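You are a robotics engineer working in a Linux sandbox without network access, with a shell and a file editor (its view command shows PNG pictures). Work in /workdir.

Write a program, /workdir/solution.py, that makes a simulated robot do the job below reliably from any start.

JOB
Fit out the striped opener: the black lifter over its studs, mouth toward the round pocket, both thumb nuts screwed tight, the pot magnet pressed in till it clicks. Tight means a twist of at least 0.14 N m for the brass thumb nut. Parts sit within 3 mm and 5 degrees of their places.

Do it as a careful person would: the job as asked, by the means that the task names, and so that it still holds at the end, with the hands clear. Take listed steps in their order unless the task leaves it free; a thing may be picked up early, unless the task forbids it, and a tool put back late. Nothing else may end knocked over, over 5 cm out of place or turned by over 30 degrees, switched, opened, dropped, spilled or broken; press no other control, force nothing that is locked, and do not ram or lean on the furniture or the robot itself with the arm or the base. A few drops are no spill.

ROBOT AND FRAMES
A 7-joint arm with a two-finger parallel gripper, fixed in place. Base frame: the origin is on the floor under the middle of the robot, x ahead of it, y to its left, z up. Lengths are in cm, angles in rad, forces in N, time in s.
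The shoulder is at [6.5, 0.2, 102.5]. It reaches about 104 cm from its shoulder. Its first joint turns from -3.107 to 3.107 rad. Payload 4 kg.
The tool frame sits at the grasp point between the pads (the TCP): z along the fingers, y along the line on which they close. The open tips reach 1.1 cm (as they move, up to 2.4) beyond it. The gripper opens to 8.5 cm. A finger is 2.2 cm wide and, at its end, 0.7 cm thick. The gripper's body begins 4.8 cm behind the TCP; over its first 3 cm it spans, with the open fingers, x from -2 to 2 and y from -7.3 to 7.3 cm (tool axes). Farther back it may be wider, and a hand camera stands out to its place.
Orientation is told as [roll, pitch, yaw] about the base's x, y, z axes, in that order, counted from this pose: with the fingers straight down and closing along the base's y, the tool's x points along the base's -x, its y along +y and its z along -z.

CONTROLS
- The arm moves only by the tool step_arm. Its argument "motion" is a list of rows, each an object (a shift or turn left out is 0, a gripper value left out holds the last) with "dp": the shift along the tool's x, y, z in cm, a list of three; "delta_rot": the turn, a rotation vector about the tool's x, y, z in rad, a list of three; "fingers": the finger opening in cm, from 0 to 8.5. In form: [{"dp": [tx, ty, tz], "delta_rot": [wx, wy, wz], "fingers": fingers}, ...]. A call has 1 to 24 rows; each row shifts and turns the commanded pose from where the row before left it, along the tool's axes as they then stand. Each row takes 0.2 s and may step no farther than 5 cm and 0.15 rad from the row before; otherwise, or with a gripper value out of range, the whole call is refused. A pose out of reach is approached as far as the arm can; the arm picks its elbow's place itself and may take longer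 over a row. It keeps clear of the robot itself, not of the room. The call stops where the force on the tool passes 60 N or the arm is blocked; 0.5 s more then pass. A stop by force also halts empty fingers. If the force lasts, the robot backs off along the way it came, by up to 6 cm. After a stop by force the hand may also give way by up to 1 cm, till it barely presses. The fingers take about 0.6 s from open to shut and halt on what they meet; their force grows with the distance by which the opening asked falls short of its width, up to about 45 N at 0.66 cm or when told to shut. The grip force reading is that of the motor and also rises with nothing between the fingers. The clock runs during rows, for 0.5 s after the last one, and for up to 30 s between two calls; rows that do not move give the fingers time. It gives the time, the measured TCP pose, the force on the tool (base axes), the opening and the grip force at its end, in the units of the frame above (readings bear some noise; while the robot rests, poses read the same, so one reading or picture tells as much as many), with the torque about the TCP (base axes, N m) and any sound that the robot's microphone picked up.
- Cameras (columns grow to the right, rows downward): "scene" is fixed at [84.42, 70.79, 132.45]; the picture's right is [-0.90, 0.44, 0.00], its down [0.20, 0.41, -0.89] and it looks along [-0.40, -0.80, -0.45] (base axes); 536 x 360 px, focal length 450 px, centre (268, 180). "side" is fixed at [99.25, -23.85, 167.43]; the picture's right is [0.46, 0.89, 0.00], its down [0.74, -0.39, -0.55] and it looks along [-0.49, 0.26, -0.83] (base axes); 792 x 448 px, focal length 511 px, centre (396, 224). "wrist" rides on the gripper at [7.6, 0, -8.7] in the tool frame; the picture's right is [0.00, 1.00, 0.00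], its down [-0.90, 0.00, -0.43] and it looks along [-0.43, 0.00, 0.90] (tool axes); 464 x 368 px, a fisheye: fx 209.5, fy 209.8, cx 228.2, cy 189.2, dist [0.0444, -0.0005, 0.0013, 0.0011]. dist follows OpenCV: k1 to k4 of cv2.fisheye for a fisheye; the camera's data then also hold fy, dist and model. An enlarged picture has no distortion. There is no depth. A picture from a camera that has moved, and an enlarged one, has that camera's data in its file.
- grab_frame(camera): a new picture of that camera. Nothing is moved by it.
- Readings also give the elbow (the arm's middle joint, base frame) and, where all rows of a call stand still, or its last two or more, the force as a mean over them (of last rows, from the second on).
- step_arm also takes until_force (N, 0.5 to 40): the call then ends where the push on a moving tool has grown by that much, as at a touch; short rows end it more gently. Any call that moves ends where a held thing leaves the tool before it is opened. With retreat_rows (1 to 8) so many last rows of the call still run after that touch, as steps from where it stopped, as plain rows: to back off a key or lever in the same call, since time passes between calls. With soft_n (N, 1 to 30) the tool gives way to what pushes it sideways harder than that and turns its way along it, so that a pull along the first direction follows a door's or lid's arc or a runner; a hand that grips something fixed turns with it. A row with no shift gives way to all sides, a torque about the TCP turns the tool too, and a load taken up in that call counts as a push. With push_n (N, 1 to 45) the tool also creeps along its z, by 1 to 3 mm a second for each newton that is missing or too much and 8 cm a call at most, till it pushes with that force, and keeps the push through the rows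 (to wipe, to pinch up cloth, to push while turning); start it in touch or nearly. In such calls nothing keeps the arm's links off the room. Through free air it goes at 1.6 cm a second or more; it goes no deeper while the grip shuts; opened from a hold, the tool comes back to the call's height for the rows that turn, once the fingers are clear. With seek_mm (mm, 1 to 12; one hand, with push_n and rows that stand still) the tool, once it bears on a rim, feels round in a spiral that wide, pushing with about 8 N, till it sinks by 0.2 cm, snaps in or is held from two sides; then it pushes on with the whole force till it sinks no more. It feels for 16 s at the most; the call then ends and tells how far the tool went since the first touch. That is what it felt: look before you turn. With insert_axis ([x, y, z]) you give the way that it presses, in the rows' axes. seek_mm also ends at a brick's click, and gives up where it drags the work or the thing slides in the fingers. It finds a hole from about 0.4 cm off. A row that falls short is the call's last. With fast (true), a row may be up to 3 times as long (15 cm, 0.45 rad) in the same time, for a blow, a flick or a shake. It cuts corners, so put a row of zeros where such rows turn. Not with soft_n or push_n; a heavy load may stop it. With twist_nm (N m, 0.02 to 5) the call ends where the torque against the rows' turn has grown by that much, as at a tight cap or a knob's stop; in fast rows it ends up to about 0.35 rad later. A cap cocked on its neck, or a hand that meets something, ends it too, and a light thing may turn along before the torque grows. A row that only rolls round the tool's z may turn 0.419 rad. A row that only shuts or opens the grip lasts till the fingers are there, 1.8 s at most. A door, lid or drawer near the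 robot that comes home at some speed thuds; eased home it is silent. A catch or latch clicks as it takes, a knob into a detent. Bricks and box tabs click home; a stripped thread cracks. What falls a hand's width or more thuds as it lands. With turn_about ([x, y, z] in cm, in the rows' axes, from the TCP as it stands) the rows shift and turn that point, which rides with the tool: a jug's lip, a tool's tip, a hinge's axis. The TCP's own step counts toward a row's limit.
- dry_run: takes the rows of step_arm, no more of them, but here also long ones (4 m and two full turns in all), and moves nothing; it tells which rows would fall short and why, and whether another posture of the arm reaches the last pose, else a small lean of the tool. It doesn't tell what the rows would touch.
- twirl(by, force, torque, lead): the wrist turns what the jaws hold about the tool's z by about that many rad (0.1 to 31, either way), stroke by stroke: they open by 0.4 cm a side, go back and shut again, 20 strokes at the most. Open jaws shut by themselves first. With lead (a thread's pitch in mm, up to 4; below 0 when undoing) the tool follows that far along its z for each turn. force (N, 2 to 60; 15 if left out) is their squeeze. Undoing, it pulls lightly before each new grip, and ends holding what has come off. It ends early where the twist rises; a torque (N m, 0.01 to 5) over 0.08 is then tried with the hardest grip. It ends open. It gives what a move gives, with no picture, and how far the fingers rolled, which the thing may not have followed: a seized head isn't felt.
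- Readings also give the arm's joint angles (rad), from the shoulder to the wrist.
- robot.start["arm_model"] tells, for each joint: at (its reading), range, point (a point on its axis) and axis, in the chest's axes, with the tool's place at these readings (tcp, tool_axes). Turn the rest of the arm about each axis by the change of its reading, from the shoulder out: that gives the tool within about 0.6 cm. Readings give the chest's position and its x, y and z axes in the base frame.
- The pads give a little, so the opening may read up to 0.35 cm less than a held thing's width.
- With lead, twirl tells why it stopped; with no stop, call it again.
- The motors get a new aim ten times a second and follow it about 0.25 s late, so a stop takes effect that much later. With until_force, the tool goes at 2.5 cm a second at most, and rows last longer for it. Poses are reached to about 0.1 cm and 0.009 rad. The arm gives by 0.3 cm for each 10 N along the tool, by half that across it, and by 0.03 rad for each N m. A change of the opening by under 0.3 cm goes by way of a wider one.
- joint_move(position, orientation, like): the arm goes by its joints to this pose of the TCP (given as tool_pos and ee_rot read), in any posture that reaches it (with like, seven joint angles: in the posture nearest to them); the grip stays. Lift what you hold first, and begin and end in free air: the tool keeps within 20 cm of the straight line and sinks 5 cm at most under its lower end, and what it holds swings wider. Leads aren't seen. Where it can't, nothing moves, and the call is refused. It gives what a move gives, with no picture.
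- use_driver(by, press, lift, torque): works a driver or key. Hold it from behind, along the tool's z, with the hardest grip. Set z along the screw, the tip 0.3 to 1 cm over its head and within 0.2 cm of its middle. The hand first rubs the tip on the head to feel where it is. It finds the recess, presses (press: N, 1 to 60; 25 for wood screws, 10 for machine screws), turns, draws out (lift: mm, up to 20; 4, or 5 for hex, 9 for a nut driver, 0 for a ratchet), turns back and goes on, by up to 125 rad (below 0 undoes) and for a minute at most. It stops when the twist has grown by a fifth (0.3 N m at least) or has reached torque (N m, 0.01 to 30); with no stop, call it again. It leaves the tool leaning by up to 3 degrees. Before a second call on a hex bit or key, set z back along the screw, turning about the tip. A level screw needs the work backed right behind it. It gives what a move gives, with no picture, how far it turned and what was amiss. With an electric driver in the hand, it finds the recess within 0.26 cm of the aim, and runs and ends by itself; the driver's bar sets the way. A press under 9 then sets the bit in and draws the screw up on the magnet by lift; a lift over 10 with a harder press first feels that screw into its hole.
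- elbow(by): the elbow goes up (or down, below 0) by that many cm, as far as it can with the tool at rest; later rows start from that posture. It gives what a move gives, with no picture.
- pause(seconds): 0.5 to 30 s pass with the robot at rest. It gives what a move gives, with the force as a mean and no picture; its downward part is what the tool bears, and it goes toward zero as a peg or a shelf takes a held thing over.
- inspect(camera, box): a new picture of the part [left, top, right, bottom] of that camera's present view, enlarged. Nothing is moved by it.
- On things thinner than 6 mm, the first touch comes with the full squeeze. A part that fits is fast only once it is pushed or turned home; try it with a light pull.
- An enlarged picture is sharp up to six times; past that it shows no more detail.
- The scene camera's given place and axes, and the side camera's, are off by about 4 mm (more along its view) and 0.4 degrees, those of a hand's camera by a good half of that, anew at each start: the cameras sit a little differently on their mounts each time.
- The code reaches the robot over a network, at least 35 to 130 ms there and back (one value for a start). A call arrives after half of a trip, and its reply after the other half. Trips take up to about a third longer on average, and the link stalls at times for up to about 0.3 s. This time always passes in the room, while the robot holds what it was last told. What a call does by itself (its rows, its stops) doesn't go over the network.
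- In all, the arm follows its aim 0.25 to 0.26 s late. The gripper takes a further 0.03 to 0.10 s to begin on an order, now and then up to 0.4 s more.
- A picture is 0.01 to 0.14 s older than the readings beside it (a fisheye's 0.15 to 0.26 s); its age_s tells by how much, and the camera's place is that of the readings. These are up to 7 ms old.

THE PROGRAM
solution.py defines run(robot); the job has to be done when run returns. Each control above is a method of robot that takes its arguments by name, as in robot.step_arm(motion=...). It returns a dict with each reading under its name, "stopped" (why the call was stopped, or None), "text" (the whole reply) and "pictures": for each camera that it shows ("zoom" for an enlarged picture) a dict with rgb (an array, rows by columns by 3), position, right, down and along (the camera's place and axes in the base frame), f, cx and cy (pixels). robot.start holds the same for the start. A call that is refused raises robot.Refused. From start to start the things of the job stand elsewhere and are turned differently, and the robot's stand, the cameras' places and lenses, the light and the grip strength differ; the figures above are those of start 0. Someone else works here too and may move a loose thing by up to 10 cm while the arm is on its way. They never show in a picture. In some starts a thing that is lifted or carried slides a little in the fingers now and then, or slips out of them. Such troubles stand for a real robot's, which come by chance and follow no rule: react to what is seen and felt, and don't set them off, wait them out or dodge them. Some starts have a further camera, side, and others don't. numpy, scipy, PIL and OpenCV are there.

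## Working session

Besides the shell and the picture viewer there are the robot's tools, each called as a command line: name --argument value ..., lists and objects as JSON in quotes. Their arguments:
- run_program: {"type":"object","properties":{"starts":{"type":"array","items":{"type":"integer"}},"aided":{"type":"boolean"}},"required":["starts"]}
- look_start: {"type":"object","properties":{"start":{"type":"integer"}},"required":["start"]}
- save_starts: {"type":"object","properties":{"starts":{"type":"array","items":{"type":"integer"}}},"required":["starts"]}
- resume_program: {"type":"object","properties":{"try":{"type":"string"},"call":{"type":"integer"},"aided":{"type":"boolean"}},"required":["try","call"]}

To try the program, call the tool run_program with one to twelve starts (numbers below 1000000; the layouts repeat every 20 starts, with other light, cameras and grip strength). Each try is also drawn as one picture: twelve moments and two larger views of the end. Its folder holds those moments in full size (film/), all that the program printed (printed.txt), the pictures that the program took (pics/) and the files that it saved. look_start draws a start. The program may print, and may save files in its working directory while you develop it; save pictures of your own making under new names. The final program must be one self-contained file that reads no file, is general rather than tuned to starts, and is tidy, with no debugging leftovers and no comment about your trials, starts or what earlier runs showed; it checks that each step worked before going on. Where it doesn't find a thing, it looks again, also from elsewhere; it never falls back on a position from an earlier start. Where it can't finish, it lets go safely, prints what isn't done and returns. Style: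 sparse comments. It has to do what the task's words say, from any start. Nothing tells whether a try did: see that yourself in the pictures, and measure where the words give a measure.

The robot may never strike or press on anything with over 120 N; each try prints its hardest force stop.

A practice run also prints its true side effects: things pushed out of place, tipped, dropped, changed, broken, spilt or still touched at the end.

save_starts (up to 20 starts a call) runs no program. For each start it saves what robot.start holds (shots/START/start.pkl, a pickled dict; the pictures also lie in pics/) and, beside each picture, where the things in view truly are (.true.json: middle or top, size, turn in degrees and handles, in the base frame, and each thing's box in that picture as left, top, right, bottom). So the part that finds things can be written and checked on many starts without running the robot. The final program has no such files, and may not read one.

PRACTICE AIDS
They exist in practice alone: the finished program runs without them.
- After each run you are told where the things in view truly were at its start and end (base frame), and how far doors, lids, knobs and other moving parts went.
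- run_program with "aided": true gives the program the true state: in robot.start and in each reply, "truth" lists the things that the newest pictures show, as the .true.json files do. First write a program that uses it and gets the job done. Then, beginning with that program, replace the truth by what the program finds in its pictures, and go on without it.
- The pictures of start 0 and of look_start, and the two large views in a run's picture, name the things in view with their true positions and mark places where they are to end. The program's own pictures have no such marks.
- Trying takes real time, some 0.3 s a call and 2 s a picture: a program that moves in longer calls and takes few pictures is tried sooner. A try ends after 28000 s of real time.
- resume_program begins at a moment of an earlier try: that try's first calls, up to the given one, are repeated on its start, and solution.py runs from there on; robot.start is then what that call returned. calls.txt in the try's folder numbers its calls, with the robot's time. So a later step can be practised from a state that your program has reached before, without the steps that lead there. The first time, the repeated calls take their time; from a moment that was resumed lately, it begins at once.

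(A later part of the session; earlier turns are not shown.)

```bash
cd /workdir; cat p3_job.py
```

```text
class Job:
    LEANS = (-PI / 6, PI / 3)

    def __init__(self, robot):
        self.robot, self.arm = robot, Arm(robot)
        self.opener = self.wood = self.held = self.in_hand = None
        self.fitted, self.loose, self.failed_grasps = [], [], []

    @property
    def clear_height(self):
        return self.opener.p[2] + 6.2

    def bench(self, loose=True):
        return Bench(self.opener, self.fitted + (self.loose if loose else []))

    def view_from(self, pose, target, radius):
        self.arm.travel(self.arm.within_reach(pose), self.clear_height, step=4., fingers=8.5, still=2)
        return self.arm.look(target, radius)

    # Finding things

    def find_opener(self):
        """Finds the opener, and calibrates the hand camera on it from several sides."""
        arm, spread = self.arm, [1, 1, 2, FIXED, FIXED, .1]
        for x, y in ((52, 7), (52, 22), (52, -15), (42, 5), (62, 5)):
            arm.unfold(with_camera_at([x, y, 122], -PI, .25))
            arm.move(arm.aim, fingers=8.5, still=2)
            view = arm.look([x, y, 86], 32)
            fits = [fit([view], opener_edges, guess, spread, (.6, .6, .4, .3)) for guess in spot_opener(view)]
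            fits = [(pose, match) for pose, match in fits if match.mean() > .15]
            if fits:
                self.opener = max(fits, key=lambda result: result[1].sum())[0]
                top = self.opener.p
                views = [self.view_from(with_camera_at(top + offset, yaw * PI, pitch), top, 15) for offset, yaw, pitch in
                         (((4, 0, 26), -1, .1), ((0, 0, 22), -1, .45), ((0, 12, 24), -.5, -.2),
                          ((0, -3, 24), -.5, .3), ((-6, 0, 22), -1, .2), ((0, -10, 24), -1.5, -.1))]
                self.opener, match = fit(views, opener_edges, self.opener, spread, (.6, .5, .4, .3, .2, .1, .1),
                                         calibrate=True)
                if match.mean() > .5:
                    self.wood = warmth(views, self.opener.out(POCKET))
                    return
                arm.shift(UP * 8)
            self.opener, arm.mount[:] = None, 0
        raise Setback('the opener was not found')

    def may_be(self, part, pose, views):
        """Rules out what has the wrong colour, and what is fitted already."""
        tone, neutral = warmth(views, pose.p), max(self.wood - .08, .25 * (self.arm.gamma - 1))
        return ((tone > self.wood + .2 if part is NUT else tone < neutral)
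                and not any(kind is part and gap(pose, other) < 1.5 for kind, other in self.fitted))

    def overlook(self, part, x, y, height, reach):
        """Looks down from a place in the opener's frame, notes the loose things there and returns hits for the part."""
        eye = self.opener.out([x, y, BENCH + height])
        view = self.view_from(with_camera_at(eye, azimuth(eye) / 2 - PI, .07), eye - UP * height, .65 * height)
        area, bench = (x - reach, x + reach, y - reach, y + reach), self.bench(False)
        self.loose = [(kind, pose) for kind, pose in self.loose
                      if abs(self.opener.into(pose.p)[:2] - [x, y]).max() > reach - 3]
        wanted = []
        for kind, count, clearly in ((LIFTER, 1, .5), (NUT, 2, .7), (MAGNET, 1, .75)):
            if sum(other is kind for other, _ in self.fitted) < count:
                hits = [(score - .1 * (pose.tilt > .1) - .3 * min(bench.misfit(kind, pose), .6), pose)
                        for score, pose in spot(view, bench, kind, area, kind is part)[:300]]
                hits = [hit for hit in distinct(hits, kind.radius) if self.may_be(kind, hit[1], [view])]
                self.loose += [(kind, pose) for score, pose in hits[:count] if score > clearly]
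                wanted = hits if kind is part else wanted
        return wanted

    def measure(self, part, guess):
        """The part's pose from close pictures, or None if it isn't there. Begins above it."""
        bench, size = self.bench(False), part.radius + 2.5
        views = [self.arm.look(guess.p, size)]
        x, y, _ = self.opener.into(guess.p)
        hits = [pose for _, pose in spot(views[0], bench, part, (x - 1.6, x + 1.6, y - 1.6, y + 1.6), True)]
        if not hits:
            return None
        middle = hits[0].p
        if part.round:
            flat = [Pose([*middle[:2], bench.height(middle, margin) + part.rest_height(R)], R)
                    for R in part.attitudes(True)[:2] for margin in (0, .9)]
            tipped = hits[:30]
            if bench.height(middle, -.5) < bench.height(middle, 1.5) - .5:
                tipped += [pose.moved(UP * z) for pose in tipped for z in (-.7, .7)]
        else:
            flat = [pose @ Pose.level([0, 0, 0], yaw) for pose in hits[:6] for yaw in (0, PI)]
            tipped = [pose @ Pose([0, 0, .4], turn(lean)) for pose in flat[:4]
                      for lean in ([.2, 0, 0], [-.2, 0, 0], [0, .35, 0], [0, -.35, 0])]
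        for side in (0., 1.3, -1.3):
            above = hand([*middle[:2], self.clear_height], azimuth(middle) - PI + side)
            views.append(self.view_from(above @ Pose([3, 0, 0]), middle, size))
            if side == 0:
                pose, score = best_fit(views, bench, part, flat)
                if score > .7 and pose.tilt < .1:
                    break
        else:
            pose, score = best_fit(views, bench, part, flat + tipped)
        if score < .42 or not self.may_be(part, pose, views):
            return None
        if pose.tilt < (.08 if part.round else .03):
            level = Pose.level(pose.p, pose.yaw)
            pose = fit(views, part.edges, level, [.2, .2, .2, FIXED, FIXED, .05], (.12, .08))[0]
        return pose

    def search_around(self, part, point, rejected, tries):
        for _ in range(tries):
            x, y, _ = self.opener.into(point)
            hits = [pose for score, pose in self.overlook(part, x, y, 26, 12)
                    if score > .33 and all(gap(pose, other) > 1.5 for other in rejected)]
            if not hits:
                return None
            if gap(hits[0], Pose(point)) > 3:
                self.overlook(part, *self.opener.into(hits[0].p)[:2], 26, 12)
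            pose = self.measure(part, hits[0])
            if pose is not None:
                self.loose = [(p, other) for p, other in self.loose if gap(pose, other) > (2 if part.round else 3)]
                return pose
            rejected.append(hits[0])

    def locate(self, part, near):
        """Looks where the part was last, then over the whole bench, then again from other places."""
        for places in (((24, 2), (-3, 2), (-30, 2)), ((12, 8), (-15, 8), (-40, 8)), ((28, -2), (9, -2), (-10, -2), (-29, -2))):
            rejected = []
            pose = None if near is None else self.search_around(part, near, rejected, 3)
            if pose is not None:
                return pose
            hits = distinct([hit for x, y in places for hit in self.overlook(part, x, y, 32, 19)], part.radius)
            for _, guess in [hit for hit in hits if all(gap(hit[1], other) > 1.5 for other in rejected)][:4]:
                pose = self.search_around(part, guess.p, rejected, 2)
                if pose is not None:
                    return pose
        raise Setback('it was not found')

    # Gripping and carrying

    def holds(self, part, pose, leaning):
        """(closing line, width, middle, normal, level): the finger tips have to stay above level along normal."""
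        x, y, z = pose.R.T
        if part.round:
            floor = max(pose.p[2] - part.rest_height(pose.R) + (.22 if leaning else .5), self.opener.p[2] + BENCH + .22)
            ring = np.c_[disc(0, 0, 1, 36), np.zeros(36)]
            lines = [(unit(way - z * (way @ z)), part.width) for way in ring if abs(way @ z) < .25]
            lines += [(s * z, np.ptp(part.corners[:, 2])) for s in (1, -1) if abs(z[2]) < .25]
            return [(way, width, pose.p, UP, floor) for way, width in lines]
        if z[2] > -.5:
            return [(s * y, part.width, pose.p, z, z @ pose.p - .3) for s in (1, -1)]
        return [(s * y, LIP_WIDTH, pose.out([2.3, 0, -.8]), x, x @ pose.p + 1.75) for s in (1, -1)]

    def grasps(self, part, pose, pitches):
        """(cost, tool pose, width, opening) for the grips at these pitches."""
        bench = self.bench()
        for pitch in pitches:
            leaning = part.round and abs(pitch) > .4
            sideways = [-.9 if pitch > 0 else -.25] if leaning else [0, .3, -.3, .55, -.55]
            for y, width, middle, normal, level in self.holds(part, pose, leaning):
                x = unit(np.cross(UP, y))
                R = np.array([x, y, np.cross(x, y)]).T @ turn([0, pitch, 0])
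                n = normal @ R
                for aside, higher, play in itertools.product(sideways, (0, .25, .5), (1.3, .6)) if n[2] < -.3 else ():
                    tips = normal @ middle - aside * n[0] - 1.1 * abs(n[0]) - width / 2 * abs(n[1])
                    tool = Pose(middle + R @ [-aside, 0, (level + higher - tips) / n[2] - finger_reach(width)], R)
                    points = np.vstack([hand_points(width + play), hand_points(width)[:72]])
                    cost = bench.crowding(tool.out(points)) + self.arm.strain(tool) + self.arm.strain(tool.moved(3 * UP))
                    cost += 2 * abs(aside - sideways[0]) + 6 * higher + .8 * (play < 1) + 3 * (n[2] > -.7 and not part.round)
                    cost += sum(2 for other in self.failed_grasps if np.linalg.norm(other.R - R) < .4)
                    yield cost, tool, width, width + play

    def pick(self, part, pose, tool, width, opening):
        arm, y = self.arm, tool.R[:, 1]
        self.failed_grasps.append(tool)
        rise = unit(UP - y * y[2])
        above = tool.moved(rise * (min(2 * part.rest_height(pose.R), 3) + .6))
        arm.travel(above, self.clear_height, fingers=opening, still=2)
        seen, match = fit([arm.look(pose.p, part.radius + 2)], part.edges, pose, [.3, .3, .03, .01, .01, .03], (.3, .15, .08))
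        if match.mean() < (.45 if pose.tilt < .3 else .33):
            raise Setback('it has moved', pose.p)
        tool, above = (seen @ pose.inverse() @ at for at in (tool, above))
        arm.settle(above, .08)
        if not arm.move(tool.moved(.15 * rise), step=.6, until_force=5) and arm.tool.p[2] > tool.p[2] + .45:
            raise Setback('something is in the way of the fingers', pose.p)
        arm.settle(tool, .08)
        arm.grip(0)
        if not width - .45 < arm.width < width + .3:
            arm.grip(opening)
            raise Setback('the grip missed', pose.p)
        self.failed_grasps.pop()
        centred = seen.moved(-arm.tool.R[:, 1] * arm.tool.into(seen.p)[1])
        view = arm.look(seen.p, part.radius + 2)
        self.held = part
        self.in_hand = arm.tool.inverse() @ fit([view], part.edges, centred, [.3, .3, .01, .003, .003, .03], (.3, .15, .08))[0]

    def check_hold(self):
        if self.arm.width < .9 or 'left the tool' in self.arm.reply['text']:
            self.held = None
            raise Setback('it slipped out', self.arm.tool.p)

    def carry(self, tool):
        """Takes the held part to the tool pose, just clear of what lies on the way."""
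        arm, bench, least = self.arm, self.bench(), self.opener.p[2] + BENCH + 1.8
        load = np.vstack([self.in_hand.out(self.held.body), hand_points(round(arm.width, 1))])
        way, needed = [arm.aim] + between(arm.aim, tool, 1.5), []
        for pose in way:
            points = pose.out(load)
            needed.append(pose.p[2] + .7 + (np.maximum(bench.height(points, 1.2), least) - points[:, 2]).max())
        needed = [arm.aim.p[2]] + needed + [tool.p[2]]
        way = [Pose([*pose.p[:2], min(max(needed[:i + 4]), max(needed[max(i - 1, 0):]))], pose.R)
               for i, pose in enumerate(way)]
        arm.move(*way, tool, step=2., still=2)
        arm.aim = Pose(arm.tool.p, arm.aim.R)
        self.check_hold()
        if np.linalg.norm(arm.tool.p - tool.p) > 1.5:
            raise Setback('the hand does not get to its place', arm.tool.p)

    def look_at_held(self):
        """Measures where the part now is between the fingers."""
        part, tool = self.held, self.arm.tool
        known = tool @ self.in_hand
        views = [self.arm.look(known.p, part.radius + 2)]
        pose, match = fit(views, part.edges, known, [.2, .2, .01, .003, .003, .02], (.15, .08), tool.R)
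        starts = [tool @ Pose(self.in_hand.p + [x, 0, z], turn([0, pitch, 0]) @ self.in_hand.R)
                  for x, z, pitch in itertools.product((0, -.5, .5), (0, .5), (0, -.3, .3))]
        slid, other = max((fit(views, part.edges, start, [.5, .1, .5, .02, .3, .02], (.4, .25, .15, .08), tool.R)
                           for start in starts), key=lambda result: evidence(result[1]))
        if other.mean() > match.mean() + .08:
            pose, match = slid, other
        self.in_hand = tool.inverse() @ pose
        return match.mean()

    def set_down(self, R):
        """Lays the held part on a free spot of the bench, with the hand at the rotation R but for its yaw."""
        arm, part, bench, options = self.arm, self.held, self.bench(), []
        open_hand, here = hand_points(arm.width + 1.3), self.opener.into(arm.tool.out(self.in_hand.p))[:2]
        spots = [here] + [(x, y) for x in (-33, -29, -25, -22, 22, 25) for y in (-7, -3, 1, 5, 8)]
        for (x, y), yaw in itertools.product(spots, np.arange(24) * PI / 12):
            tool = Pose([0, 0, 0], turn(UP * yaw) @ R)
            lowest = min((tool @ self.in_hand).out(part.corners)[:, 2].min(), tool.out(open_hand)[:, 2].min() - .15)
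            place = self.opener.out([x, y, BENCH])
            tool = tool.moved(place - tool.out(self.in_hand.p) * [1, 1, 0] - lowest * UP)
            pose = tool @ self.in_hand
            cost = bench.crowding(tool.out(open_hand)) + arm.strain(tool) + .02 * np.hypot(*(here - [x, y]))
            cost += sum(weight for margin, weight in ((.5, 20), (2.5, 3), (4, 1))
                        if bench.height(pose.out(part.body), margin).max() > place[2] + .2)
            cost += 3 * abs(pose.R[:, 2] @ unit(place * [1, 1, 0])) + 5 * (not (-8 < y < 10 and -36 < x < 27))
            options.append((cost, tool))
        tool = min(options, key=lambda option: option[0])[1]
        self.carry(tool.moved(UP * .6))
        arm.move(tool.moved(-.3 * UP), step=.15, until_force=2.5)
        near, self.held = arm.tool.out(self.in_hand.p), None
        arm.grip(arm.width + 1.3)
        arm.shift(UP * 4, step=1.)
        return near

    def turn_over(self, part, pose):
        """Brings a tipped part a quarter turn nearer to upright, or to a spot where that can be done."""
        options = []
        for cost, tool, width, opening in self.grasps(part, pose, (0, *self.LEANS)):
            pitch, axis = np.arcsin(tool.R[2, 0]), tool.R.T @ pose.R[:, 2]
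            for end in (0, *self.LEANS):
                R = hand([0, 0, 0], 0, end).R
                tilt = np.arccos(np.clip(R[2] @ axis, -1, 1))
                if end * pitch < -.1 or abs(end) + abs(pitch) < .3:
                    options.append((cost + 7 * tilt + 4 * abs(np.sin(2 * tilt)), R, tool, width, opening))
        _, R, *grasp = min(options, key=lambda option: option[0])
        self.pick(part, pose, *grasp)
        return self.set_down(R)

    def take_upright(self, part, pose, seat):
        """Grips the part so that it can be seated; tells whether there is such a grip."""
        options = []
        for cost, tool, width, opening in self.grasps(part, pose, (0, .25, -.25) + ((.6, .9, -.5) if pose.tilt > .3 else ())):
            askew = np.arccos(np.clip(-tool.R[:, 2] @ pose.R[:, 2], -1, 1))
            if askew < .4 and width == part.width:
                cost += 6 * askew + (0 if part.round else self.arm.strain(seat @ pose.inverse() @ tool))
                options.append((cost, tool, width, opening))
        if options:
            self.pick(part, pose, *min(options, key=lambda option: option[0])[1:])
        return bool(options)

    # Fitting

    def holding_at(self, pose):
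        """Tool pose that puts the held part at pose; a round part may be turned any way about its axis."""
        tool = pose @ self.in_hand.inverse()
        if self.held.round:
            tool = Pose.level(pose.p, azimuth(pose.p) - PI - heading(tool)) @ Pose(tool.p - pose.p, tool.R)
        return tool

    def insert(self, seat, depth):
        """Lowers the held part by depth onto its studs or into its pocket, to the pose seat in the opener's frame."""
        arm, part = self.arm, self.held
        for attempt in range(5):
            tool = self.holding_at(self.opener @ seat)
            back = -unit(tool.R[:, 0] * [1, 1, 0]) * 2
            self.carry(Pose([*(tool.p + back)[:2], self.clear_height], tool.R))
            site = arm.look(self.opener.out(seat.p), part.radius + 3)
            self.opener = fit([site], site_edges, self.opener, [.1, .1, FIXED, FIXED, FIXED, .002], (.2, .12, .08))[0]
            if self.look_at_held() < .35 or self.in_hand.R[2, 2] > -.9:
                raise Setback('it is askew in the fingers')
            tool = self.holding_at(self.opener @ seat)
            self.carry(tool.moved(UP * (depth + .9)))
            self.look_at_held()
            tool = self.holding_at(self.opener @ seat)
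            arm.settle(tool.moved(UP * (depth + .3)))
            self.check_hold()
            arm.shift(-UP * (depth + .55), step=.15, until_force=6)
            self.check_hold()
            if arm.tool.p[2] > tool.p[2] + depth / 2 and attempt:
                arm.take(self.robot.step_arm(motion=[{}] * 4, push_n=9, seek_mm=3), True)
                self.check_hold()
            if arm.tool.p[2] < tool.p[2] + min(depth / 2, .3):
                self.held = None
                arm.aim = arm.tool
                arm.grip(arm.width + 1.2)
                return
            arm.shift(UP * (depth + .5), step=.4)
        raise Setback('it does not go in')

    def bring(self, part, seat, depth, near):
        """Takes the part from wherever it lies to the seat."""
        for _ in range(6):
            pose = self.locate(part, near)
            off = (self.opener @ seat).inverse() @ pose
            if np.hypot(*off.p[:2]) < .3 and off.p[2] < depth / 2 and off.tilt < .2 and (part.round or abs(off.yaw) < .1):
                return
            if self.take_upright(part, pose, self.opener @ seat):
                return self.insert(seat, depth)
            near = self.turn_over(part, pose)
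            self.straighten()
        raise Setback('it would not stand upright', near)

    def inspect_seated(self, part, seat):
        """The part's pose relative to the seat, from two sides."""
        goal = self.opener @ seat
        views = [self.view_from(hand(goal.p * [1, 1, 0] + UP * (self.clear_height + 1), azimuth(goal.p) - PI + side),
                                goal.p, part.radius + 3) for side in (.8, -.8)]
        self.opener = fit(views, opener_edges, self.opener, [.1, .1, FIXED, FIXED, FIXED, .003], (.2, .12, .08))[0]
        goal = self.opener @ seat
        pose, match = max((fit(views, part.edges, goal.moved(UP * z), [.5] * 3 + [.3] * 3, (.5, .3, .2, .12, .12, .08))
                           for z in (0, .4, .8)), key=lambda result: evidence(result[1]))
        if match.mean() < .35:
            raise Setback('it is not on its place', goal.p)
        return goal.inverse() @ pose

    def fit_lifter(self, near):
        seat = Pose(STUDS.mean(0) + 1.1 * UP)
        self.bring(LIFTER, seat, STUD_HEIGHT, near)
        off = self.inspect_seated(LIFTER, seat)
        if abs(off.p).max() > .3 or np.linalg.norm(rotation_vector(off.R)) > .07:
            raise Setback('it does not lie flat over the studs', self.opener.out(seat.p))
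        self.fitted.append((LIFTER, self.opener @ seat))

    def fit_nut(self, near, stud):
        arm, seat, travel = self.arm, Pose(stud + UP * (PLATE + .85)), .62
        self.bring(NUT, seat.moved(UP * travel), .45, near)
        for _ in range(3):
            off = self.inspect_seated(NUT, seat)
            if np.hypot(*off.p[:2]) > .3 or off.tilt > .25 or off.p[2] > travel + .3:
                raise Setback('it is not on its stud', self.opener.out(seat.p))
            lowest = self.opener.out(seat.p + UP * (finger_reach(NUT.width) - .35))
            self.run_down(lowest, np.clip(off.p[2], 0, travel))
            tight = self.tighten(lowest)
            arm.shift(UP * 3, step=1.)
            if tight and self.inspect_seated(NUT, seat).p[2] < .17:
                self.fitted.append((NUT, self.opener @ seat))
                return
        raise Setback('it does not come tight', self.opener.out(seat.p))

    def run_down(self, lowest, height):
        """Twirls the nut down from this height till it meets the lifter; lowest is the TCP's place then."""
        arm, yaw = self.arm, azimuth(lowest) - PI
        arm.travel(hand(lowest + UP * (height + 2.2), yaw), self.clear_height, fingers=3.3)
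        arm.settle(hand(lowest + UP * (height + 2.2), yaw), .08)
        if not arm.move(hand(lowest + UP * height, yaw), step=.6, until_force=6):
            raise Setback('something is in the way of the fingers', lowest)
        for turns in range(0, 10, 2):
            arm.settle(hand(lowest + UP * max(height - PITCH * turns, .1), yaw), .06)
            arm.take(self.robot.twirl(by=4 * PI, force=15, torque=.08, lead=10 * PITCH), True)
            seated = arm.cut_short
            arm.unwind()
            if seated:
                break

    def tighten(self, lowest):
        """Tells whether the nut twice resisted a twist above TIGHT. Less is asked where the fingers slide round it."""
        arm, resisted = self.arm, 0
        for stroke, margin in enumerate((.1, .1, .1, .07, .07, .07, .07, .04, .04, .04, .04, .025, .025, .025)):
            arm.settle(hand(lowest, azimuth(lowest) - PI + .4 + .17 * (stroke % 3)), .06)
            slack = arm.twist()
            arm.grip(0)
            if abs(arm.width - NUT.width) < .3:
                missing = TIGHT + margin - (arm.twist() - slack)
                arm.take(self.robot.step_arm(motion=[{'delta_rot': [0, 0, .04]}] * 24, twist_nm=max(missing, .05)), True)
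                resisted += 'torque grew' in arm.reply['text']
            arm.grip(3.3)
            if resisted == 2:
                return True
        return False

    def fit_magnet(self, near):
        arm, seat = self.arm, Pose(POCKET + UP * (.6 - POCKET_DEPTH))
        self.bring(MAGNET, seat.moved(UP * .35), .45, near)
        arm.shift(UP * 2, step=1.)
        for force in (15, 30):
            home = self.opener.out(seat.p + UP * (.6 + finger_reach(0)))
            press = hand(home, azimuth(home) - PI)
            arm.travel(press.moved(UP * 2), self.clear_height)
            arm.grip(0)
            arm.settle(press.moved(UP * 1.2), .08)
            arm.move(press.moved(-UP * 1.2), step=.15, until_force=force)
            clicked = 'snap' in arm.reply['text'] or 'click' in arm.reply['text']
            arm.shift(UP * 3, step=1.)
            off = self.inspect_seated(MAGNET, seat)
            if np.hypot(*off.p[:2]) > .4:
                break
            if off.p[2] < .15 and (clicked or force > 15):
                self.fitted.append((MAGNET, self.opener @ seat))
                return
        raise Setback('it does not click home', self.opener.out(seat.p))

    def straighten(self):
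        """Takes the hand up, and the arm back into its usual posture."""
        arm = self.arm
        place = [*arm.tool.p[:2], max(arm.tool.p[2], self.clear_height + 6)]
        arm.move(Pose(place, arm.aim.R), step=1.5)
        if abs(arm.reply['joint angles'][6]) > 2.5:
            arm.unwind()
        usual = arm.within_reach(hand(place, azimuth(place) - PI))
        arm.move(usual, fingers=8.5)
        with contextlib.suppress(self.robot.Refused):
            arm.unfold(usual)

    def withdraw(self, near=None):
        """Puts down what is held and takes the open hand clear. Returns where the part was last."""
        if self.held is not None:
            axis = self.in_hand.R[:, 2]
            try:
                near = self.set_down(hand([0, 0, 0], 0, np.clip(np.arctan2(axis[0], -axis[2]), *self.LEANS)).R)
            except (Setback, self.robot.Refused):
                near, self.held = self.arm.tool.p, None
        if self.opener is not None:
            if .3 < self.arm.width < 7 and self.arm.reply['finger_force'] > 3:
                self.arm.grip(self.arm.width + 1.2)
            self.straighten()
        return near


def run(robot):
    job = Job(robot)
    steps = [('find the opener', lambda near: job.find_opener()),
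             ('put the lifter over the studs', job.fit_lifter),
             ('screw the first thumb nut tight', lambda near: job.fit_nut(near, STUDS[0])),
             ('screw the second thumb nut tight', lambda near: job.fit_nut(near, STUDS[1])),
             ('press the magnet in', job.fit_magnet)]
    near, setbacks = None, 0
    while steps and setbacks < 15:
        name, step = steps[0]
        try:
            step(near)
            steps, near, setbacks, job.failed_grasps = steps[1:], None, 0, []
        except (Setback, robot.Refused) as setback:
            print(f'Could not yet {name}: {setback}.')
            near = job.withdraw(getattr(setback, 'near', None))
            setbacks += 1 if near is not None else 5
    job.withdraw()
    print('Not done: ' + '; '.join(name for name, _ in steps) + '.' if steps else 'The opener is fitted out.')
```

```bash
cd /workdir; cat ld.py; cat dev.py; cat dev_drop.py; cat dev_topple.py; cat t29.py; cat cases.txt; cat t28.py; cat summ.py; cat ex.sh; nproc
```

```text
import pickle,cv2,numpy as np
import main as M
from show import sheet
def load(run):
    P=pickle.load(open(f'runs/{run}/pics.pkl','rb'))
    return P
def V(p):
    d=dict(p); d['rgb']=cv2.imdecode(p['jpg'],1)[:,:,::-1]
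    return M.View(d,M.Pose(p['tool_pos'],p['tool_rot']),p['width'],p['mount'].copy(),p.get('gamma',1.))
def opener(p): return M.Pose(*p['opener'])
def overlay(v,model,pose,size=300,r=None):
    e=model(pose.into(v.camera.p)); uv=v.project(pose.out(e[:,:3])); c=v.project(pose.p)
    r=r or int(abs(uv-c).max()*1.3); s=size/(2*r)
    A=np.float32([[s,0,size/2-s*c[0]],[0,s,size/2-s*c[1]]])
    im=cv2.warpAffine(np.ascontiguousarray(v.data['rgb']),A,(size,size),flags=cv2.INTER_CUBIC)
    for u in (uv-c)*s+size/2: cv2.circle(im,(int(round(u[0])),int(round(u[1]))),1,(0,255,255),-1)
    return im
def ff(p): return '<%s y%.0f t%.0f>'%(np.round(p.p,2).tolist(),np.degrees(p.yaw),np.degrees(p.tilt))

# ---------------- development harness ----------------
import pickle, time, traceback
np.set_printoptions(precision=3,suppress=True,linewidth=220)
NUT.name,MAGNET.name,LIFTER.name='thumb nut','pot magnet','lifter'
_L=open('log.txt','w'); _PICS=[]; _S={'t':0,'depth':0,'job':None,'truth':None}
def _f(v):
    if isinstance(v,Pose): return '<%s y%.1f t%.1f>'%(np.round(v.p,2).tolist(),np.degrees(v.yaw),np.degrees(v.tilt))
    if isinstance(v,Part): return v.name
    if isinstance(v,(float,np.floating)): return '%.3f'%v
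    if isinstance(v,np.ndarray): return np.round(v,2).tolist().__repr__() if v.size<10 else 'm%.2f/%d'%(v.mean(),v.size)
    if isinstance(v,(list,tuple)): return '['+', '.join(_f(x) for x in v[:4])+(' ..%d'%len(v) if len(v)>4 else '')+']'
    if isinstance(v,View): return 'V%d'%getattr(v,'n',-1)
    if isinstance(v,(Job,Arm,Bench)): return ''
    return getattr(v,'__name__',None) or repr(v)
def log(*a):
    _L.write('%6.1f %s%s\n'%(_S['t'],'  '*_S['depth'],' '.join(x if isinstance(x,str) else _f(x) for x in a))); _L.flush()
def _wrap(owner,name,quiet=False,after=None):
    f=getattr(owner,name) if not isinstance(owner,dict) else owner[name]
    def g(*a,**k):
        if not quiet: log('>',name,*a)
        _S['depth']+=1; q=_S.get('quiet'); _S['quiet']=q or name in('best_fit','look_at_held')
        try: r=f(*a,**k)
        finally: _S['depth']-=1; _S['quiet']=q
        if not(name=='fit' and q) and (r is not None or not quiet): log('<',name,*( [a[0],a[1]] if name=='fit' else []),r,*(after(*a) if after else []))
        return r
    if isinstance(owner,dict): owner[name]=g
    else: setattr(owner,name,g)
for _n in ('find_opener','measure','locate','pick','set_down','turn_over','insert','inspect_seated','run_down','tighten','fit_lifter','fit_nut','fit_magnet'): _wrap(Job,_n)
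_wrap(Job,'overlook',True); _wrap(Job,'look_at_held',True,lambda j:[j.in_hand.p,'pitch',float(np.degrees(np.arctan2(j.in_hand.R[0,2],-j.in_hand.R[2,2])))])
_wrap(globals(),'fit',True); _wrap(globals(),'best_fit',True)
_take=Arm.take
def _tk(self,r,resync=False):
    _take(self,r,resync); _S['t']=r['t']
    extra=[l for l in r['text'].split('\n') if l.split(':')[0] not in ('t','tool_pos','ee_rot','ft_force','torque','width','finger_force','joint angles','elbow','chest position','chest axes',"joints allow a turn about the tool's z of",'mean force')]
    log('.',r['tool_pos'].__repr__(),r['ee_rot'].__repr__(),'F',repr(r['ft_force']),'T',repr(r['torque']),'w',r['width'],'j',np.array(r['joint angles'])[[2,3,5,6]],' | '.join(extra)[:260])
    return r
Arm.take=_tk
_look=Arm.look
def _lk(self,*a):
    v=_look(self,*a); v.n=len(_PICS); d=dict(v.data); d['jpg']=cv2.imencode('.jpg',np.asarray(d.pop('rgb'))[:,:,::-1],[1,96])[1]
    j=_S['job']; d.update(tool_pos=v.tool.p,tool_rot=v.tool.R,width=v.opening,mount=self.mount.copy(),gamma=self.gamma,t=_S['t'],opener=None if j.opener is None else (j.opener.p,j.opener.R),truth=_S['truth']); _PICS.append(d)
    log('pic',v,*([(t['name'][-6:]+repr(t['centre'])+' y%d t%d'%(t['yaw'],t['tilt'])) for t in _S['truth'] if t['name'] in('black lifter','brass thumb nut','pot magnet')] if _S['truth'] else []))
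    return v
Arm.look=_lk
_init=Job.__init__
def _in(self,robot): _S['job']=self; _init(self,robot)
Job.__init__=_in
class _R:
    def __init__(s,r): s._r=r
    def __getattr__(s,n):
        f=getattr(s._r,n)
        if n not in('inspect','grab_frame'): return f
        def g(**k):
            r=f(**k); _S['truth']=r.get('truth'); return r
        return g
_run=run
def run(robot):
    try: _run(_R(robot))
    except Exception: log(traceback.format_exc()); print(traceback.format_exc()[-600:])
    pickle.dump(_PICS,open('pics.pkl','wb'))

# ---------------- forced drops (development only) ----------------
_DROPS={'lifter':2,'thumb nut':4,'pot magnet':2}
_carry=Job.carry
def _dc(self,tool):
    import inspect
    if inspect.stack()[1].function=='insert' and _DROPS[self.held.name]>0 and tool.p[2]>=self.clear_height-.01:
        rng=_S.setdefault('rng',np.random.default_rng(int(abs(self.opener.p[0]*1000+self.opener.p[1]*77))))
        arm=self.arm; _DROPS[self.held.name]-=1
        mv=arm.move
        def cut(*poses,**kw):
            arm.move=mv; rows=arm.rows(poses,2.); k=min(max(int(len(rows)*rng.uniform(.15,1.1)),2),len(rows))
            rows=rows[:k]+[{}]*2; j=max(k-rng.integers(0,4),1); rows[j]=dict(rows[j],fingers=float(arm.width+1.))
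            log('FORCED DROP',self.held,k)
            for f in range(0,len(rows),24): arm.take(self.robot.step_arm(motion=rows[f:f+24]),True)
            arm.shift(UP*3); arm.grip(0)
        arm.move=cut
    return _carry(self,tool)
Job.carry=_dc
def _fn(self,near,stud):
    seat=Pose(stud+UP*(PLATE+.85+.62)); self.bring(NUT,seat,.45,near); off=self.inspect_seated(NUT,seat)
    if np.hypot(*off.p[:2])>.3 or off.tilt>.25 or off.p[2]>.3: raise Setback('it is not on its stud',self.opener.out(seat.p))
    self.fitted.append((NUT,self.opener@seat)); _DROPS['thumb nut']=2
Job.fit_nut=_fn; _wrap(Job,'fit_nut'); _DROPS['thumb nut']=2

# ---------------- topple the lifter first; picture collection when clipped (development only) ----------------
_fl=Job.fit_lifter
def _topple(self,near):
    if not _S.get('toppled'):
        _S['toppled']=1
        mode=int(abs(self.robot.start['tool_pos'][0]*100))%3
        log('TOPPLE',mode)
        if mode:
            pose=self.locate(LIFTER,None); options=[]
            for cost,tool,width,opening in self.grasps(LIFTER,pose,(-PI/6,)):
                R=hand([0,0,0],0,PI/3).R; xz=(R@tool.R.T@pose.R[:,0])[2]
                if (xz>0)==(mode==1): options.append((cost,R,tool,width,opening))
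            _,R,*g=min(options,key=lambda o:o[0]); self.pick(LIFTER,pose,*g); near=self.set_down(R); self.straighten(); _DROPS['lifter']=1
    return _fl(self,near)
Job.fit_lifter=_topple
_run2=run
def run(robot):
    if np.median(robot.start['pictures']['wrist']['rgb'])<230: return _run2(robot)
    job=Job(_R(robot)); arm=job.arm
    arm.unfold(with_camera_at([52,7,122],-PI,.25)); arm.move(arm.aim,fingers=8.5,still=2); arm.look()
    T={}
    for t in _S['truth']: T.setdefault(t['name'],[]).append(np.array(t['centre']))
    job.opener=Pose.level([*T['striped opener'][0][:2],86.1],-PI/2); top=job.opener.p
    for offset,yaw,pitch in (((4,0,26),-1,.1),((0,0,22),-1,.45),((0,12,24),-.5,-.2),((0,-3,24),-.5,.3),((-6,0,22),-1,.2),((0,-10,24),-1.5,-.1)):
        job.view_from(with_camera_at(top+offset,yaw*PI,pitch),top,15)
    for x,y in ((24,2),(-3,2),(-30,2)):
        eye=job.opener.out([x,y,BENCH+32]); job.view_from(with_camera_at(eye,azimuth(eye)/2-PI,.07),eye-UP*32,.65*32)
    for p,size in [(T['black lifter'][0],9),(T['brass thumb nut'][0],3.9),(T['pot magnet'][0],3.9),(job.opener.out(STUDS.mean(0)),9),(job.opener.out(STUDS[0]),4),(job.opener.out(POCKET),4)]:
        eye=p*[1,1,0]+UP*109; job.view_from(with_camera_at(eye,azimuth(eye)/2-PI,.07),p,size)
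        for side in (0,1.3):
            job.view_from(hand([*p[:2],job.clear_height],azimuth(p)-PI+side)@Pose([3,0,0]),p,size)
    pickle.dump(_PICS,open('pics.pkl','wb'))
from ld import *
import time,sys
C=[l.strip().split('|') for l in open('cases.txt')]; cache={}
C=[c for c in C if c[2]=='near' and int(c[6])>3 and not c[0].endswith(('61','56'))]+[c for c in C if c[2]=='near' and int(c[6])<=3][::8]+[c for c in C if c[2]=='far'][::3]
for run,i,kind,g,tr,y,t,old in C:
    if run not in cache: cache={run:load(run)}
    P=cache[run]; i=int(i); vs=[V(P[i+k]) for k in range(4)]; b=M.Bench(opener(P[i])); t0=time.time()
    ps=M.dark_poses(vs,M.LIFTER,np.array(eval('['+g+']'))); d0=M.darkness(vs,M.LIFTER,ps[0].p[None],ps[0].R[None])[0]
    p,s=M.best_fit(vs,b,M.LIFTER,ps+[q@M.Pose.level([0,0,0],M.PI) for q in ps[:2]]); d=M.darkness(vs,M.LIFTER,p.p[None],p.R[None])[0]
    print(run[4:],i,kind,tr,y,t,'old',old[:4]=='None' and 'None' or 'ok','->',ff(p),'s%.2f d%.2f/%.2f %.0fs'%(s,d0,d,time.time()-t0),flush=True)
024_start256|11|near|58.14, -18.79, 84.16|[57.6, -19.4, 84.1]|-113|0|<[57.97, -18.57, 84.19] y-113.2 t0.0>
024_start256|19|far|62.89, -22.04, 84.61|[57.8, -15.8, 84.1]|-83|180|None
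024_start256|25|far|62.08, -14.84, 84.61|[57.8, -15.8, 84.1]|-83|180|<[63.78, -14.74, 83.66] y-0.6 t120.9>
024_start256|32|far|63.79, -21.74, 84.61|[57.8, -15.8, 84.1]|-83|180|None
024_start256|47|far|63.96, -29.58, 84.16|[57.8, -15.8, 84.1]|-83|180|None
024_start256|53|far|62.92, -6.38, 84.61|[57.8, -15.8, 84.1]|-83|180|None
024_start256|59|near|57.14, -16.99, 84.16|[57.8, -15.8, 84.1]|-83|180|None
024_start256|110|far|62.87, 32.02, 84.61|[57.8, -15.8, 84.1]|-83|180|None
024_start256|178|far|62.92, -4.38, 84.61|[57.8, -15.8, 84.1]|-83|180|None
024_start256|192|far|64.49, 18.42, 84.61|[57.8, -15.8, 84.1]|-83|180|None
024_start263|11|near|56.56, -22.26, 84.14|[55.7, -22.5, 84.1]|-152|0|<[56.54, -22.09, 84.19] y-152.4 t0.0>
024_start263|17|near|55.12, -15.03, 84.15|[55.0, -15.7, 84.7]|-99|12|<[55.16, -14.87, 84.92] y-98.9 t12.6>
024_start263|25|near|55.06, -13.38, 85.35|[55.0, -14.7, 85.2]|-103|24|<[55.25, -13.96, 85.63] y-103.3 t23.8>
024_start40|11|near|67.16, -22.61, 84.19|[66.6, -23.4, 84.1]|-117|0|<[67.06, -22.62, 84.16] y-116.7 t0.0>
024_start56|11|near|58.26, -18.56, 84.11|[57.6, -19.4, 84.1]|-113|0|<[57.93, -18.52, 84.12] y-113.3 t0.0>
024_start56|19|far|63.17, -23.33, 84.11|[58.2, -17.2, 84.1]|-87|180|None
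024_start56|24|near|57.98, -16.32, 84.11|[58.2, -17.2, 84.1]|-87|180|None
024_start56|38|far|62.87, -7.97, 84.56|[58.2, -17.2, 84.1]|-87|180|None
024_start56|45|far|63.26, -18.97, 84.56|[58.2, -17.2, 84.1]|-87|180|None
024_start56|52|far|62.71, 18.23, 84.56|[58.2, -17.2, 84.1]|-87|180|None
024_start56|78|near|53.33, -23.41, 84.11|[53.6, -24.0, 84.1]|-94|180|<[53.67, -23.02, 84.1] y-93.9 t179.6>
024_start56|84|near|54.48, -22.82, 84.11|[54.4, -23.6, 84.1]|-76|180|<[54.14, -22.7, 84.1] y-76.2 t179.4>
024_start56|90|near|53.94, -22.5, 84.11|[53.8, -23.4, 84.1]|-85|180|<[53.68, -22.46, 84.15] y-85.4 t175.6>
024_start56|96|near|54.48, -22.06, 84.11|[54.4, -22.9, 84.1]|-68|180|<[54.05, -22.03, 84.11] y111.8 t179.6>
024_start56|115|near|55.31, -23.92, 84.11|[55.7, -24.6, 84.1]|-50|180|<[55.06, -23.84, 84.11] y130.0 t179.2>
024_start61|11|near|48.51, -23.52, 84.1|[47.4, -23.1, 84.1]|174|0|<[48.37, -23.26, 84.13] y173.6 t0.0>
024_start61|17|near|45.65, -26.49, 84.1|[46.2, -25.4, 84.1]|44|180|None
024_start61|23|near|55.05, -22.3, 84.1|[55.3, -21.7, 84.1]|36|180|<[54.58, -22.27, 84.2] y35.4 t178.5>
024_start61|35|near|54.59, -22.25, 84.1|[55.2, -21.7, 84.1]|36|180|<[54.53, -22.29, 84.09] y35.4 t179.6>
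024_start61|41|near|54.33, -22.89, 84.1|[55.2, -22.5, 84.1]|22|180|<[54.44, -22.88, 84.08] y-158.5 t179.5>
024_start61|53|near|54.26, -23.28, 84.1|[55.1, -23.1, 84.1]|10|180|None
024_start61|59|far|63.46, -22.7, 84.55|[55.1, -23.1, 84.1]|10|180|None
024_start61|68|far|63.6, 27.66, 84.55|[55.1, -23.1, 84.1]|10|180|None
024_start61|76|far|63.58, 18.06, 84.55|[55.1, -23.1, 84.1]|10|180|None
024_start61|81|far|55.4, 27.67, 84.55|[55.1, -23.1, 84.1]|10|180|None
024_start61|93|near|54.04, -23.31, 84.1|[54.7, -22.9, 84.1]|20|180|None
024_start61|124|far|63.58, 17.86, 84.55|[54.7, -22.9, 84.1]|20|180|None
024_start61|141|near|53.9, -23.82, 84.1|[54.5, -23.7, 84.1]|0|180|<[53.65, -23.72, 84.1] y-0.4 t179.4>
024_start61|148|near|55.79, -21.4, 84.1|[56.3, -21.8, 84.1]|-21|180|<[55.47, -21.54, 84.06] y158.5 t179.3>
024_start62|11|near|45.32, -14.87, 84.12|[45.9, -15.1, 84.1]|-28|0|<[45.17, -14.76, 84.12] y-28.1 t0.0>
024_start66|11|near|58.33, -13.69, 84.18|[58.6, -12.5, 84.1]|75|0|<[58.29, -13.38, 84.16] y74.8 t0.0>
024_start66|26|near|58.55, -7.19, 87.28|[59.2, -9.0, 86.1]|-5|19|None
024_start66|58|far|72.79, 3.87, 84.63|[59.2, -9.0, 86.1]|-5|19|None
024_start67|11|near|58.95, -12.01, 84.1|[58.5, -11.1, 84.1]|110|0|<[58.79, -11.93, 84.09] y110.4 t0.0>
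024_start67|22|near|54.75, -2.3, 87.2|[53.9, -4.3, 86.0]|178|18|None
024_start67|32|far|67.96, -12.8, 84.55|[53.9, -4.3, 86.0]|178|18|None
024_start67|95|far|69.53, 28.2, 84.55|[53.9, -4.3, 86.0]|178|18|None
024_start67|124|far|69.12, 42.0, 84.55|[53.9, -4.3, 86.0]|178|18|None
024_start67|132|far|67.71, 51.0, 84.55|[53.9, -4.3, 86.0]|178|18|None
024_start67|161|far|67.92, 43.0, 84.55|[53.9, -4.3, 86.0]|178|18|None
024_start72|11|near|46.44, -9.17, 84.11|[45.8, -8.6, 84.1]|142|0|<[46.47, -9.11, 84.1] y142.2 t0.0>
024_start72|16|near|47.44, -11.23, 84.56|[47.4, -11.2, 85.5]|-90|90|<[47.39, -11.14, 84.64] y177.1 t90.0>
024_start72|41|near|49.65, -4.18, 84.11|[49.2, -5.2, 84.9]|-124|12|<[49.7, -4.41, 85.04] y-124.4 t11.9>
018_start40|11|near|67.23, -22.81, 84.15|[66.6, -23.4, 84.1]|-117|0|<[67.05, -22.64, 84.19] y-116.5 t0.0>
018_start40|28|near|66.34, -2.22, 87.25|[64.7, -1.5, 88.6]|-91|90|None
018_start40|35|far|79.06, -28.76, 84.15|[64.7, -1.5, 88.6]|-91|90|None
018_start42|11|near|45.28, -14.76, 84.13|[45.9, -15.1, 84.1]|-28|0|<[45.12, -14.65, 84.13] y-28.2 t0.0>
018_start42|16|near|42.88, 12.7, 87.23|[44.3, 12.9, 88.6]|-89|90|None
018_start42|116|far|59.08, -13.76, 84.13|[44.3, 12.9, 88.6]|-89|90|None
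018_start46|11|near|58.38, -13.42, 84.17|[58.6, -12.5, 84.1]|75|0|<[58.3, -13.3, 84.15] y74.9 t0.0>
018_start47|11|near|58.97, -12.05, 84.11|[58.5, -11.1, 84.1]|110|0|<[58.77, -11.96, 84.09] y110.6 t0.0>
018_start48|11|near|52.45, -19.93, 84.07|[51.5, -19.7, 84.1]|165|0|None
018_start48|27|near|47.46, -12.23, 87.17|[47.7, -14.8, 85.8]|-153|19|None
018_start50|11|near|57.75, -15.66, 84.14|[57.2, -14.5, 84.1]|118|0|<[57.68, -15.35, 84.14] y117.8 t0.0>
018_start50|18|near|57.32, -9.25, 84.14|[56.0, -9.1, 85.1]|160|9|<[56.85, -9.48, 85.17] y160.0 t9.2>
018_start51|11|near|56.75, -14.07, 84.1|[57.1, -14.7, 84.1]|-54|0|<[56.64, -13.93, 84.13] y-54.4 t0.0>
018_start51|16|near|57.55, -11.14, 84.1|[57.5, -12.1, 84.6]|-69|10|<[57.26, -11.33, 84.75] y-68.6 t10.2>
018_start52|11|near|46.47, -9.45, 84.13|[45.8, -8.6, 84.1]|142|0|<[46.51, -9.22, 84.16] y142.3 t0.0>
018_start52|16|near|47.27, -8.27, 84.13|[46.4, -7.7, 84.7]|148|6|<[47.15, -8.23, 84.82] y147.8 t6.3>
018_start52|23|near|49.08, -2.28, 87.23|[48.1, -4.0, 85.9]|-180|18|<[49.0, -4.08, 86.0] y-179.9 t18.0>
018_start52|29|near|49.08, -2.28, 87.23|[48.1, -4.0, 85.8]|-180|18|<[48.99, -4.07, 86.01] y-179.9 t18.0>
018_start52|35|near|48.68, -2.27, 87.23|[48.0, -3.9, 85.9]|179|18|<[48.86, -3.99, 86.01] y178.9 t18.2>
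018_start52|47|near|49.08, -2.33, 87.23|[48.1, -3.8, 85.9]|-178|18|<[48.94, -3.83, 86.03] y-178.7 t18.5>
018_start52|53|near|49.08, -2.43, 87.23|[48.0, -3.8, 85.9]|-179|18|<[48.92, -3.84, 86.02] y-179.1 t18.4>
018_start52|65|near|49.08, -2.4, 87.23|[48.0, -3.6, 85.9]|-179|18|None
018_start56|11|near|58.26, -18.56, 84.13|[57.6, -19.4, 84.1]|-113|0|<[57.94, -18.52, 84.13] y-113.3 t0.0>
018_start56|25|near|50.68, -1.45, 87.23|[50.2, -2.4, 87.9]|-90|18|<[50.19, -1.51, 88.26] y-89.9 t18.3>
017_start22|11|near|45.35, -14.82, 84.07|[45.9, -15.1, 84.1]|-28|0|None
017_start23|11|near|56.36, -22.06, 84.14|[55.7, -22.5, 84.1]|-152|0|<[56.37, -22.09, 84.18] y-152.6 t0.0>
017_start23|28|near|49.37, -16.04, 84.14|[49.1, -16.8, 84.7]|-123|9|<[49.47, -16.06, 84.9] y-123.5 t10.3>
017_start24|11|near|49.37, -13.36, 84.13|[49.8, -14.0, 84.1]|-46|0|<[49.15, -13.22, 84.13] y-45.9 t0.0>
017_start25|11|near|49.65, -18.71, 84.08|[49.7, -17.6, 84.1]|87|0|<[49.58, -18.53, 84.08] y87.2 t0.0>
017_start26|11|near|58.41, -13.42, 84.15|[58.6, -12.5, 84.1]|75|0|<[58.34, -13.3, 84.17] y74.9 t0.0>
017_start27|11|near|58.78, -12.09, 84.12|[58.5, -11.1, 84.1]|110|0|<[58.68, -11.97, 84.15] y110.3 t0.0>
017_start28|11|near|52.42, -20.1, 84.1|[51.5, -19.7, 84.1]|165|0|<[52.32, -19.94, 84.14] y165.1 t0.0>
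017_start30|11|near|57.97, -15.19, 84.17|[57.2, -14.5, 84.1]|118|0|<[57.69, -15.31, 84.15] y117.9 t0.0>
017_start31|11|near|56.77, -14.04, 84.26|[57.1, -14.7, 84.1]|-54|0|<[56.61, -13.95, 84.3] y-54.7 t0.0>
017_start32|11|near|46.43, -9.23, 84.18|[45.8, -8.6, 84.1]|142|0|<[46.41, -9.18, 84.23] y142.4 t0.0>
017_start34|11|near|57.68, -10.59, 84.08|[58.6, -10.1, 84.1]|20|0|<[57.81, -10.4, 84.08] y19.5 t0.0>
017_start35|11|near|50.49, -18.62, 84.1|[50.1, -17.7, 84.1]|105|0|None
from ld import *
import glob,re,time,sys
# every 4-view lifter measurement: old result against the silhouette search
woods=[]
for d in sorted(glob.glob('runs/024_*'))+sorted(glob.glob('runs/018_*'))+sorted(glob.glob('runs/017_*')):
    P=load(d[5:]); L=''.join(l for l in open(d+'/log.txt') if not re.match(r' *[\d.]+ +\. ',l))
    if 0 and len(P)>30 and P[8]['opener'] is not None: woods.append(round(float(M.warmth([V(P[i]) for i in range(1,7)],opener(P[8]).out(M.POCKET))),2))
    seen=set()
    for m in re.finditer(r'> measure  lifter <\[([^\]]*)\].*\n *[\d.]+ +pic V(\d+) (?:lifter(\[[^\]]*\]) y(-?\d+) t(\d+))?((?:.*\n){3,7}?).*< measure (.*)',L):
        if not m.group(3): continue
        g=np.array(eval('['+m.group(1)+']')); tr=np.array(eval(m.group(3))); i=int(m.group(2)); far=np.hypot(*(g-tr)[:2])>4
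        key=(m.group(3) if not far else str(np.round(g/4)),far)
        if key in seen or (int(m.group(5))<3 and not far and 'None' not in m.group(7) and len(seen)): continue
        seen.add(key); woods.append
        print(d[5:],i,'far' if far else 'near',m.group(1),m.group(3),m.group(4),m.group(5),m.group(7)[:40],sep='|',file=open('cases.txt','a'))
print(sorted(woods))
import sys,glob,re
for d in sorted(glob.glob(f'runs/{sys.argv[1]}_start*'),key=lambda s:int(s.split('start')[1])):
    L=open(d+'/log.txt').read().split('\n'); out=[]; n=0; tq=None
    for l in L:
        if '> insert' in l: n=0
        if 'site_edges' in l: n+=1
        if '< insert' in l: out.append('ins%d'%n)
        if '> tighten' in l: tq=''
        if tq is not None and re.search(r'w 2\.\d+',l) and 'torque grew' in l: tq+='*'
        if tq is not None and re.search(r'w 0\.00',l): tq+='0'
        if '> tighten' in l: t0=float(l.split()[0])
        if '< tighten' in l: out.append('T:%s%s/%ds'%(tq[:6],l.split()[-1][0],float(l.split()[0])-t0)); tq=None
        if '> turn_over' in l: out.append('flip')
        if 'FORCED' in l: out.append('DROP')
        if 'Traceback' in l: out.append('CRASH')
    F=max(sum(float(x)**2 for x in m.group(1).split(','))**.5 for l in L for m in [re.search(r' F \[([^\]]*)\]',l)] if m)
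    print(d[5:],L[-2].split()[0],'F%.0f'%F,'reach',sum('out of reach' in l for l in L),' '.join(out))
#!/bin/sh
# ex.sh RUN PATTERN N(th) LINES : log without motion lines from the Nth match on
awk -v p="$2" -v k="$3" '$0~p{n++} n>=k' runs/$1/log.txt | grep -v "^ *[0-9.]* *\. " | sed 's/ mb nut\[[^]]*\] y-*[0-9]* t0//g; s/ magnet\[[^]]*\] y-*[0-9]* t0//' | head -$4 | cut -c1-${5:-170}
2
```

```bash
cd /workdir; ./ex.sh 017_start22 "> locate" 1 22 200; echo; ./ex.sh 017_start35 "> locate" 1 18 200; echo; ./ex.sh 018_start48 "> locate" 1 18 200
```

```text
  57.2   > locate  lifter None
  61.4       pic V7 lifter[45.9, -15.1, 84.1] y-28 t0
  61.4     < overlook [[0.798, <[45.35, -14.82, 84.07] y-30.0 t0.0>], [0.277, <[42.74, -20.62, 84.07] y-20.0 t0.0>], [0.276, <[58.95, -13.62, 84.07] y180.0 t0.0>], [0.261, <[50.74, -21.22, 84.07] y-90
  66.5       pic V8 lifter[45.9, -15.1, 84.1] y-28 t0
  66.5     < overlook [[0.266, <[58.55, 0.78, 84.07] y-175.0 t0.0>], [0.266, <[58.55, 10.38, 84.07] y175.0 t0.0>]]
  72.7       pic V9 lifter[45.9, -15.1, 84.1] y-28 t0
  72.7     < overlook [[0.283, <[58.56, 30.78, 84.07] y-5.0 t0.0>], [0.280, <[58.56, 39.98, 84.07] y-175.0 t0.0>]]
  79.4       pic V10 lifter[45.9, -15.1, 84.1] y-28 t0
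  79.4     < overlook [[0.777, <[45.35, -14.82, 84.07] y-30.0 t0.0>], [0.283, <[42.54, -20.42, 84.07] y-25.0 t0.0>], [0.263, <[50.34, -21.42, 84.07] y-90.0 t0.0>]]
  79.4     > measure  lifter <[45.35, -14.82, 84.07] y-30.0 t0.0>
  79.4       pic V11 lifter[45.9, -15.1, 84.1] y-28 t0
  83.3       pic V12 lifter[53.1, -12.5, 84.1] y-32 t0
  83.3       < best_fit [<[45.17, -14.67, 84.04] y-28.2 t1.0>, 0.371]
  87.8       pic V13 lifter[55.2, -11.6, 84.1] y-24 t0
  93.3       pic V14 lifter[55.2, -11.6, 84.1] y-24 t0
  93.3       < best_fit [<[45.16, -14.67, 84.04] y-28.2 t1.0>, 0.200]
  93.3     < measure None
 102.2       pic V15 lifter[55.2, -11.6, 84.1] y-24 t0
 102.2     < overlook [[0.653, <[54.35, -11.62, 84.07] y-25.0 t0.0>]]
 105.3       pic V16 lifter[55.2, -11.6, 84.1] y-24 t0
 105.3     < overlook [[0.687, <[54.55, -11.62, 84.07] y-25.0 t0.0>], [0.312, <[58.94, -19.82, 84.07] y5.0 t0.0>], [0.272, <[57.75, -5.42, 84.07] y150.0 t0.0>]]
 105.3     > measure  lifter <[54.35, -11.62, 84.07] y-25.0 t0.0>

  57.5   > locate  lifter None
  61.7       pic V7 lifter[50.1, -17.7, 84.1] y105 t0
  61.7     < overlook [[0.684, <[50.49, -18.62, 84.1] y105.0 t0.0>], [0.259, <[63.89, -23.8, 84.1] y0.0 t0.0>]]
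  67.4       pic V8 lifter[50.1, -17.7, 84.1] y105 t0
  67.4     < overlook []
  74.1       pic V9 lifter[50.1, -17.7, 84.1] y105 t0
  74.1     < overlook [[0.264, <[35.45, 23.77, 84.1] y-165.0 t0.0>]]
  80.7       pic V10 lifter[50.1, -17.7, 84.1] y105 t0
  80.7     < overlook [[0.750, <[50.49, -18.62, 84.1] y105.0 t0.0>]]
  80.7     > measure  lifter <[50.49, -18.62, 84.1] y105.0 t0.0>
  80.7       pic V11 lifter[50.1, -17.7, 84.1] y105 t0
  85.3       pic V12 lifter[42.3, -16.5, 84.1] y98 t0
  85.3       < best_fit [<[50.34, -18.55, 84.14] y105.0 t0.7>, 0.476]
  89.9       pic V13 lifter[42.3, -16.5, 84.1] y98 t0
  95.5       pic V14 lifter[42.3, -16.5, 84.1] y98 t0
  95.5       < best_fit [<[50.34, -18.55, 84.14] y105.0 t0.7>, 0.249]
  95.5     < measure None
 103.8       pic V15 lifter[42.3, -16.5, 84.1] y98 t0

  57.2   > locate  lifter None
  61.3       pic V7 lifter[51.5, -19.7, 84.1] y165 t0
  61.3     < overlook [[0.746, <[52.45, -19.93, 84.07] y164.9 t0.0>], [0.406, <[55.27, -3.93, 87.17] y-170.1 t0.0>], [0.332, <[63.85, -23.74, 84.07] y179.9 t0.0>]]
  66.6       pic V8 lifter[51.5, -19.7, 84.1] y165 t0
  66.6     < overlook [[0.321, <[53.26, -11.93, 87.17] y164.9 t0.0>], [0.265, <[63.48, 0.26, 84.07] y174.9 t0.0>], [0.264, <[63.47, -9.14, 84.07] y-175.1 t0.0>]]
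  72.7       pic V9 lifter[51.5, -19.7, 84.1] y165 t0
  72.7     < overlook [[0.306, <[63.11, 20.86, 84.07] y-0.1 t0.0>], [0.264, <[63.52, 30.26, 84.07] y-175.1 t0.0>]]
  78.9       pic V10 lifter[51.5, -19.7, 84.1] y165 t0
  78.9     < overlook [[0.752, <[52.45, -19.93, 84.07] y164.9 t0.0>], [0.284, <[63.85, -23.54, 84.07] y179.9 t0.0>]]
  78.9     > measure  lifter <[52.45, -19.93, 84.07] y164.9 t0.0>
  78.9       pic V11 lifter[51.5, -19.7, 84.1] y165 t0
  83.6       pic V12 lifter[46.5, -22.9, 84.1] y165 t0
  83.6       < best_fit [<[52.39, -19.76, 84.1] y165.1 t0.7>, 0.397]
  88.2       pic V13 lifter[46.5, -22.9, 84.1] y165 t0
  93.6       pic V14 lifter[46.5, -22.9, 84.1] y165 t0
  93.6       < best_fit [<[52.39, -19.76, 84.1] y165.1 t0.7>, 0.212]
  93.6     < measure None
 102.4       pic V15 lifter[46.5, -22.9, 84.1] y165 t0
```

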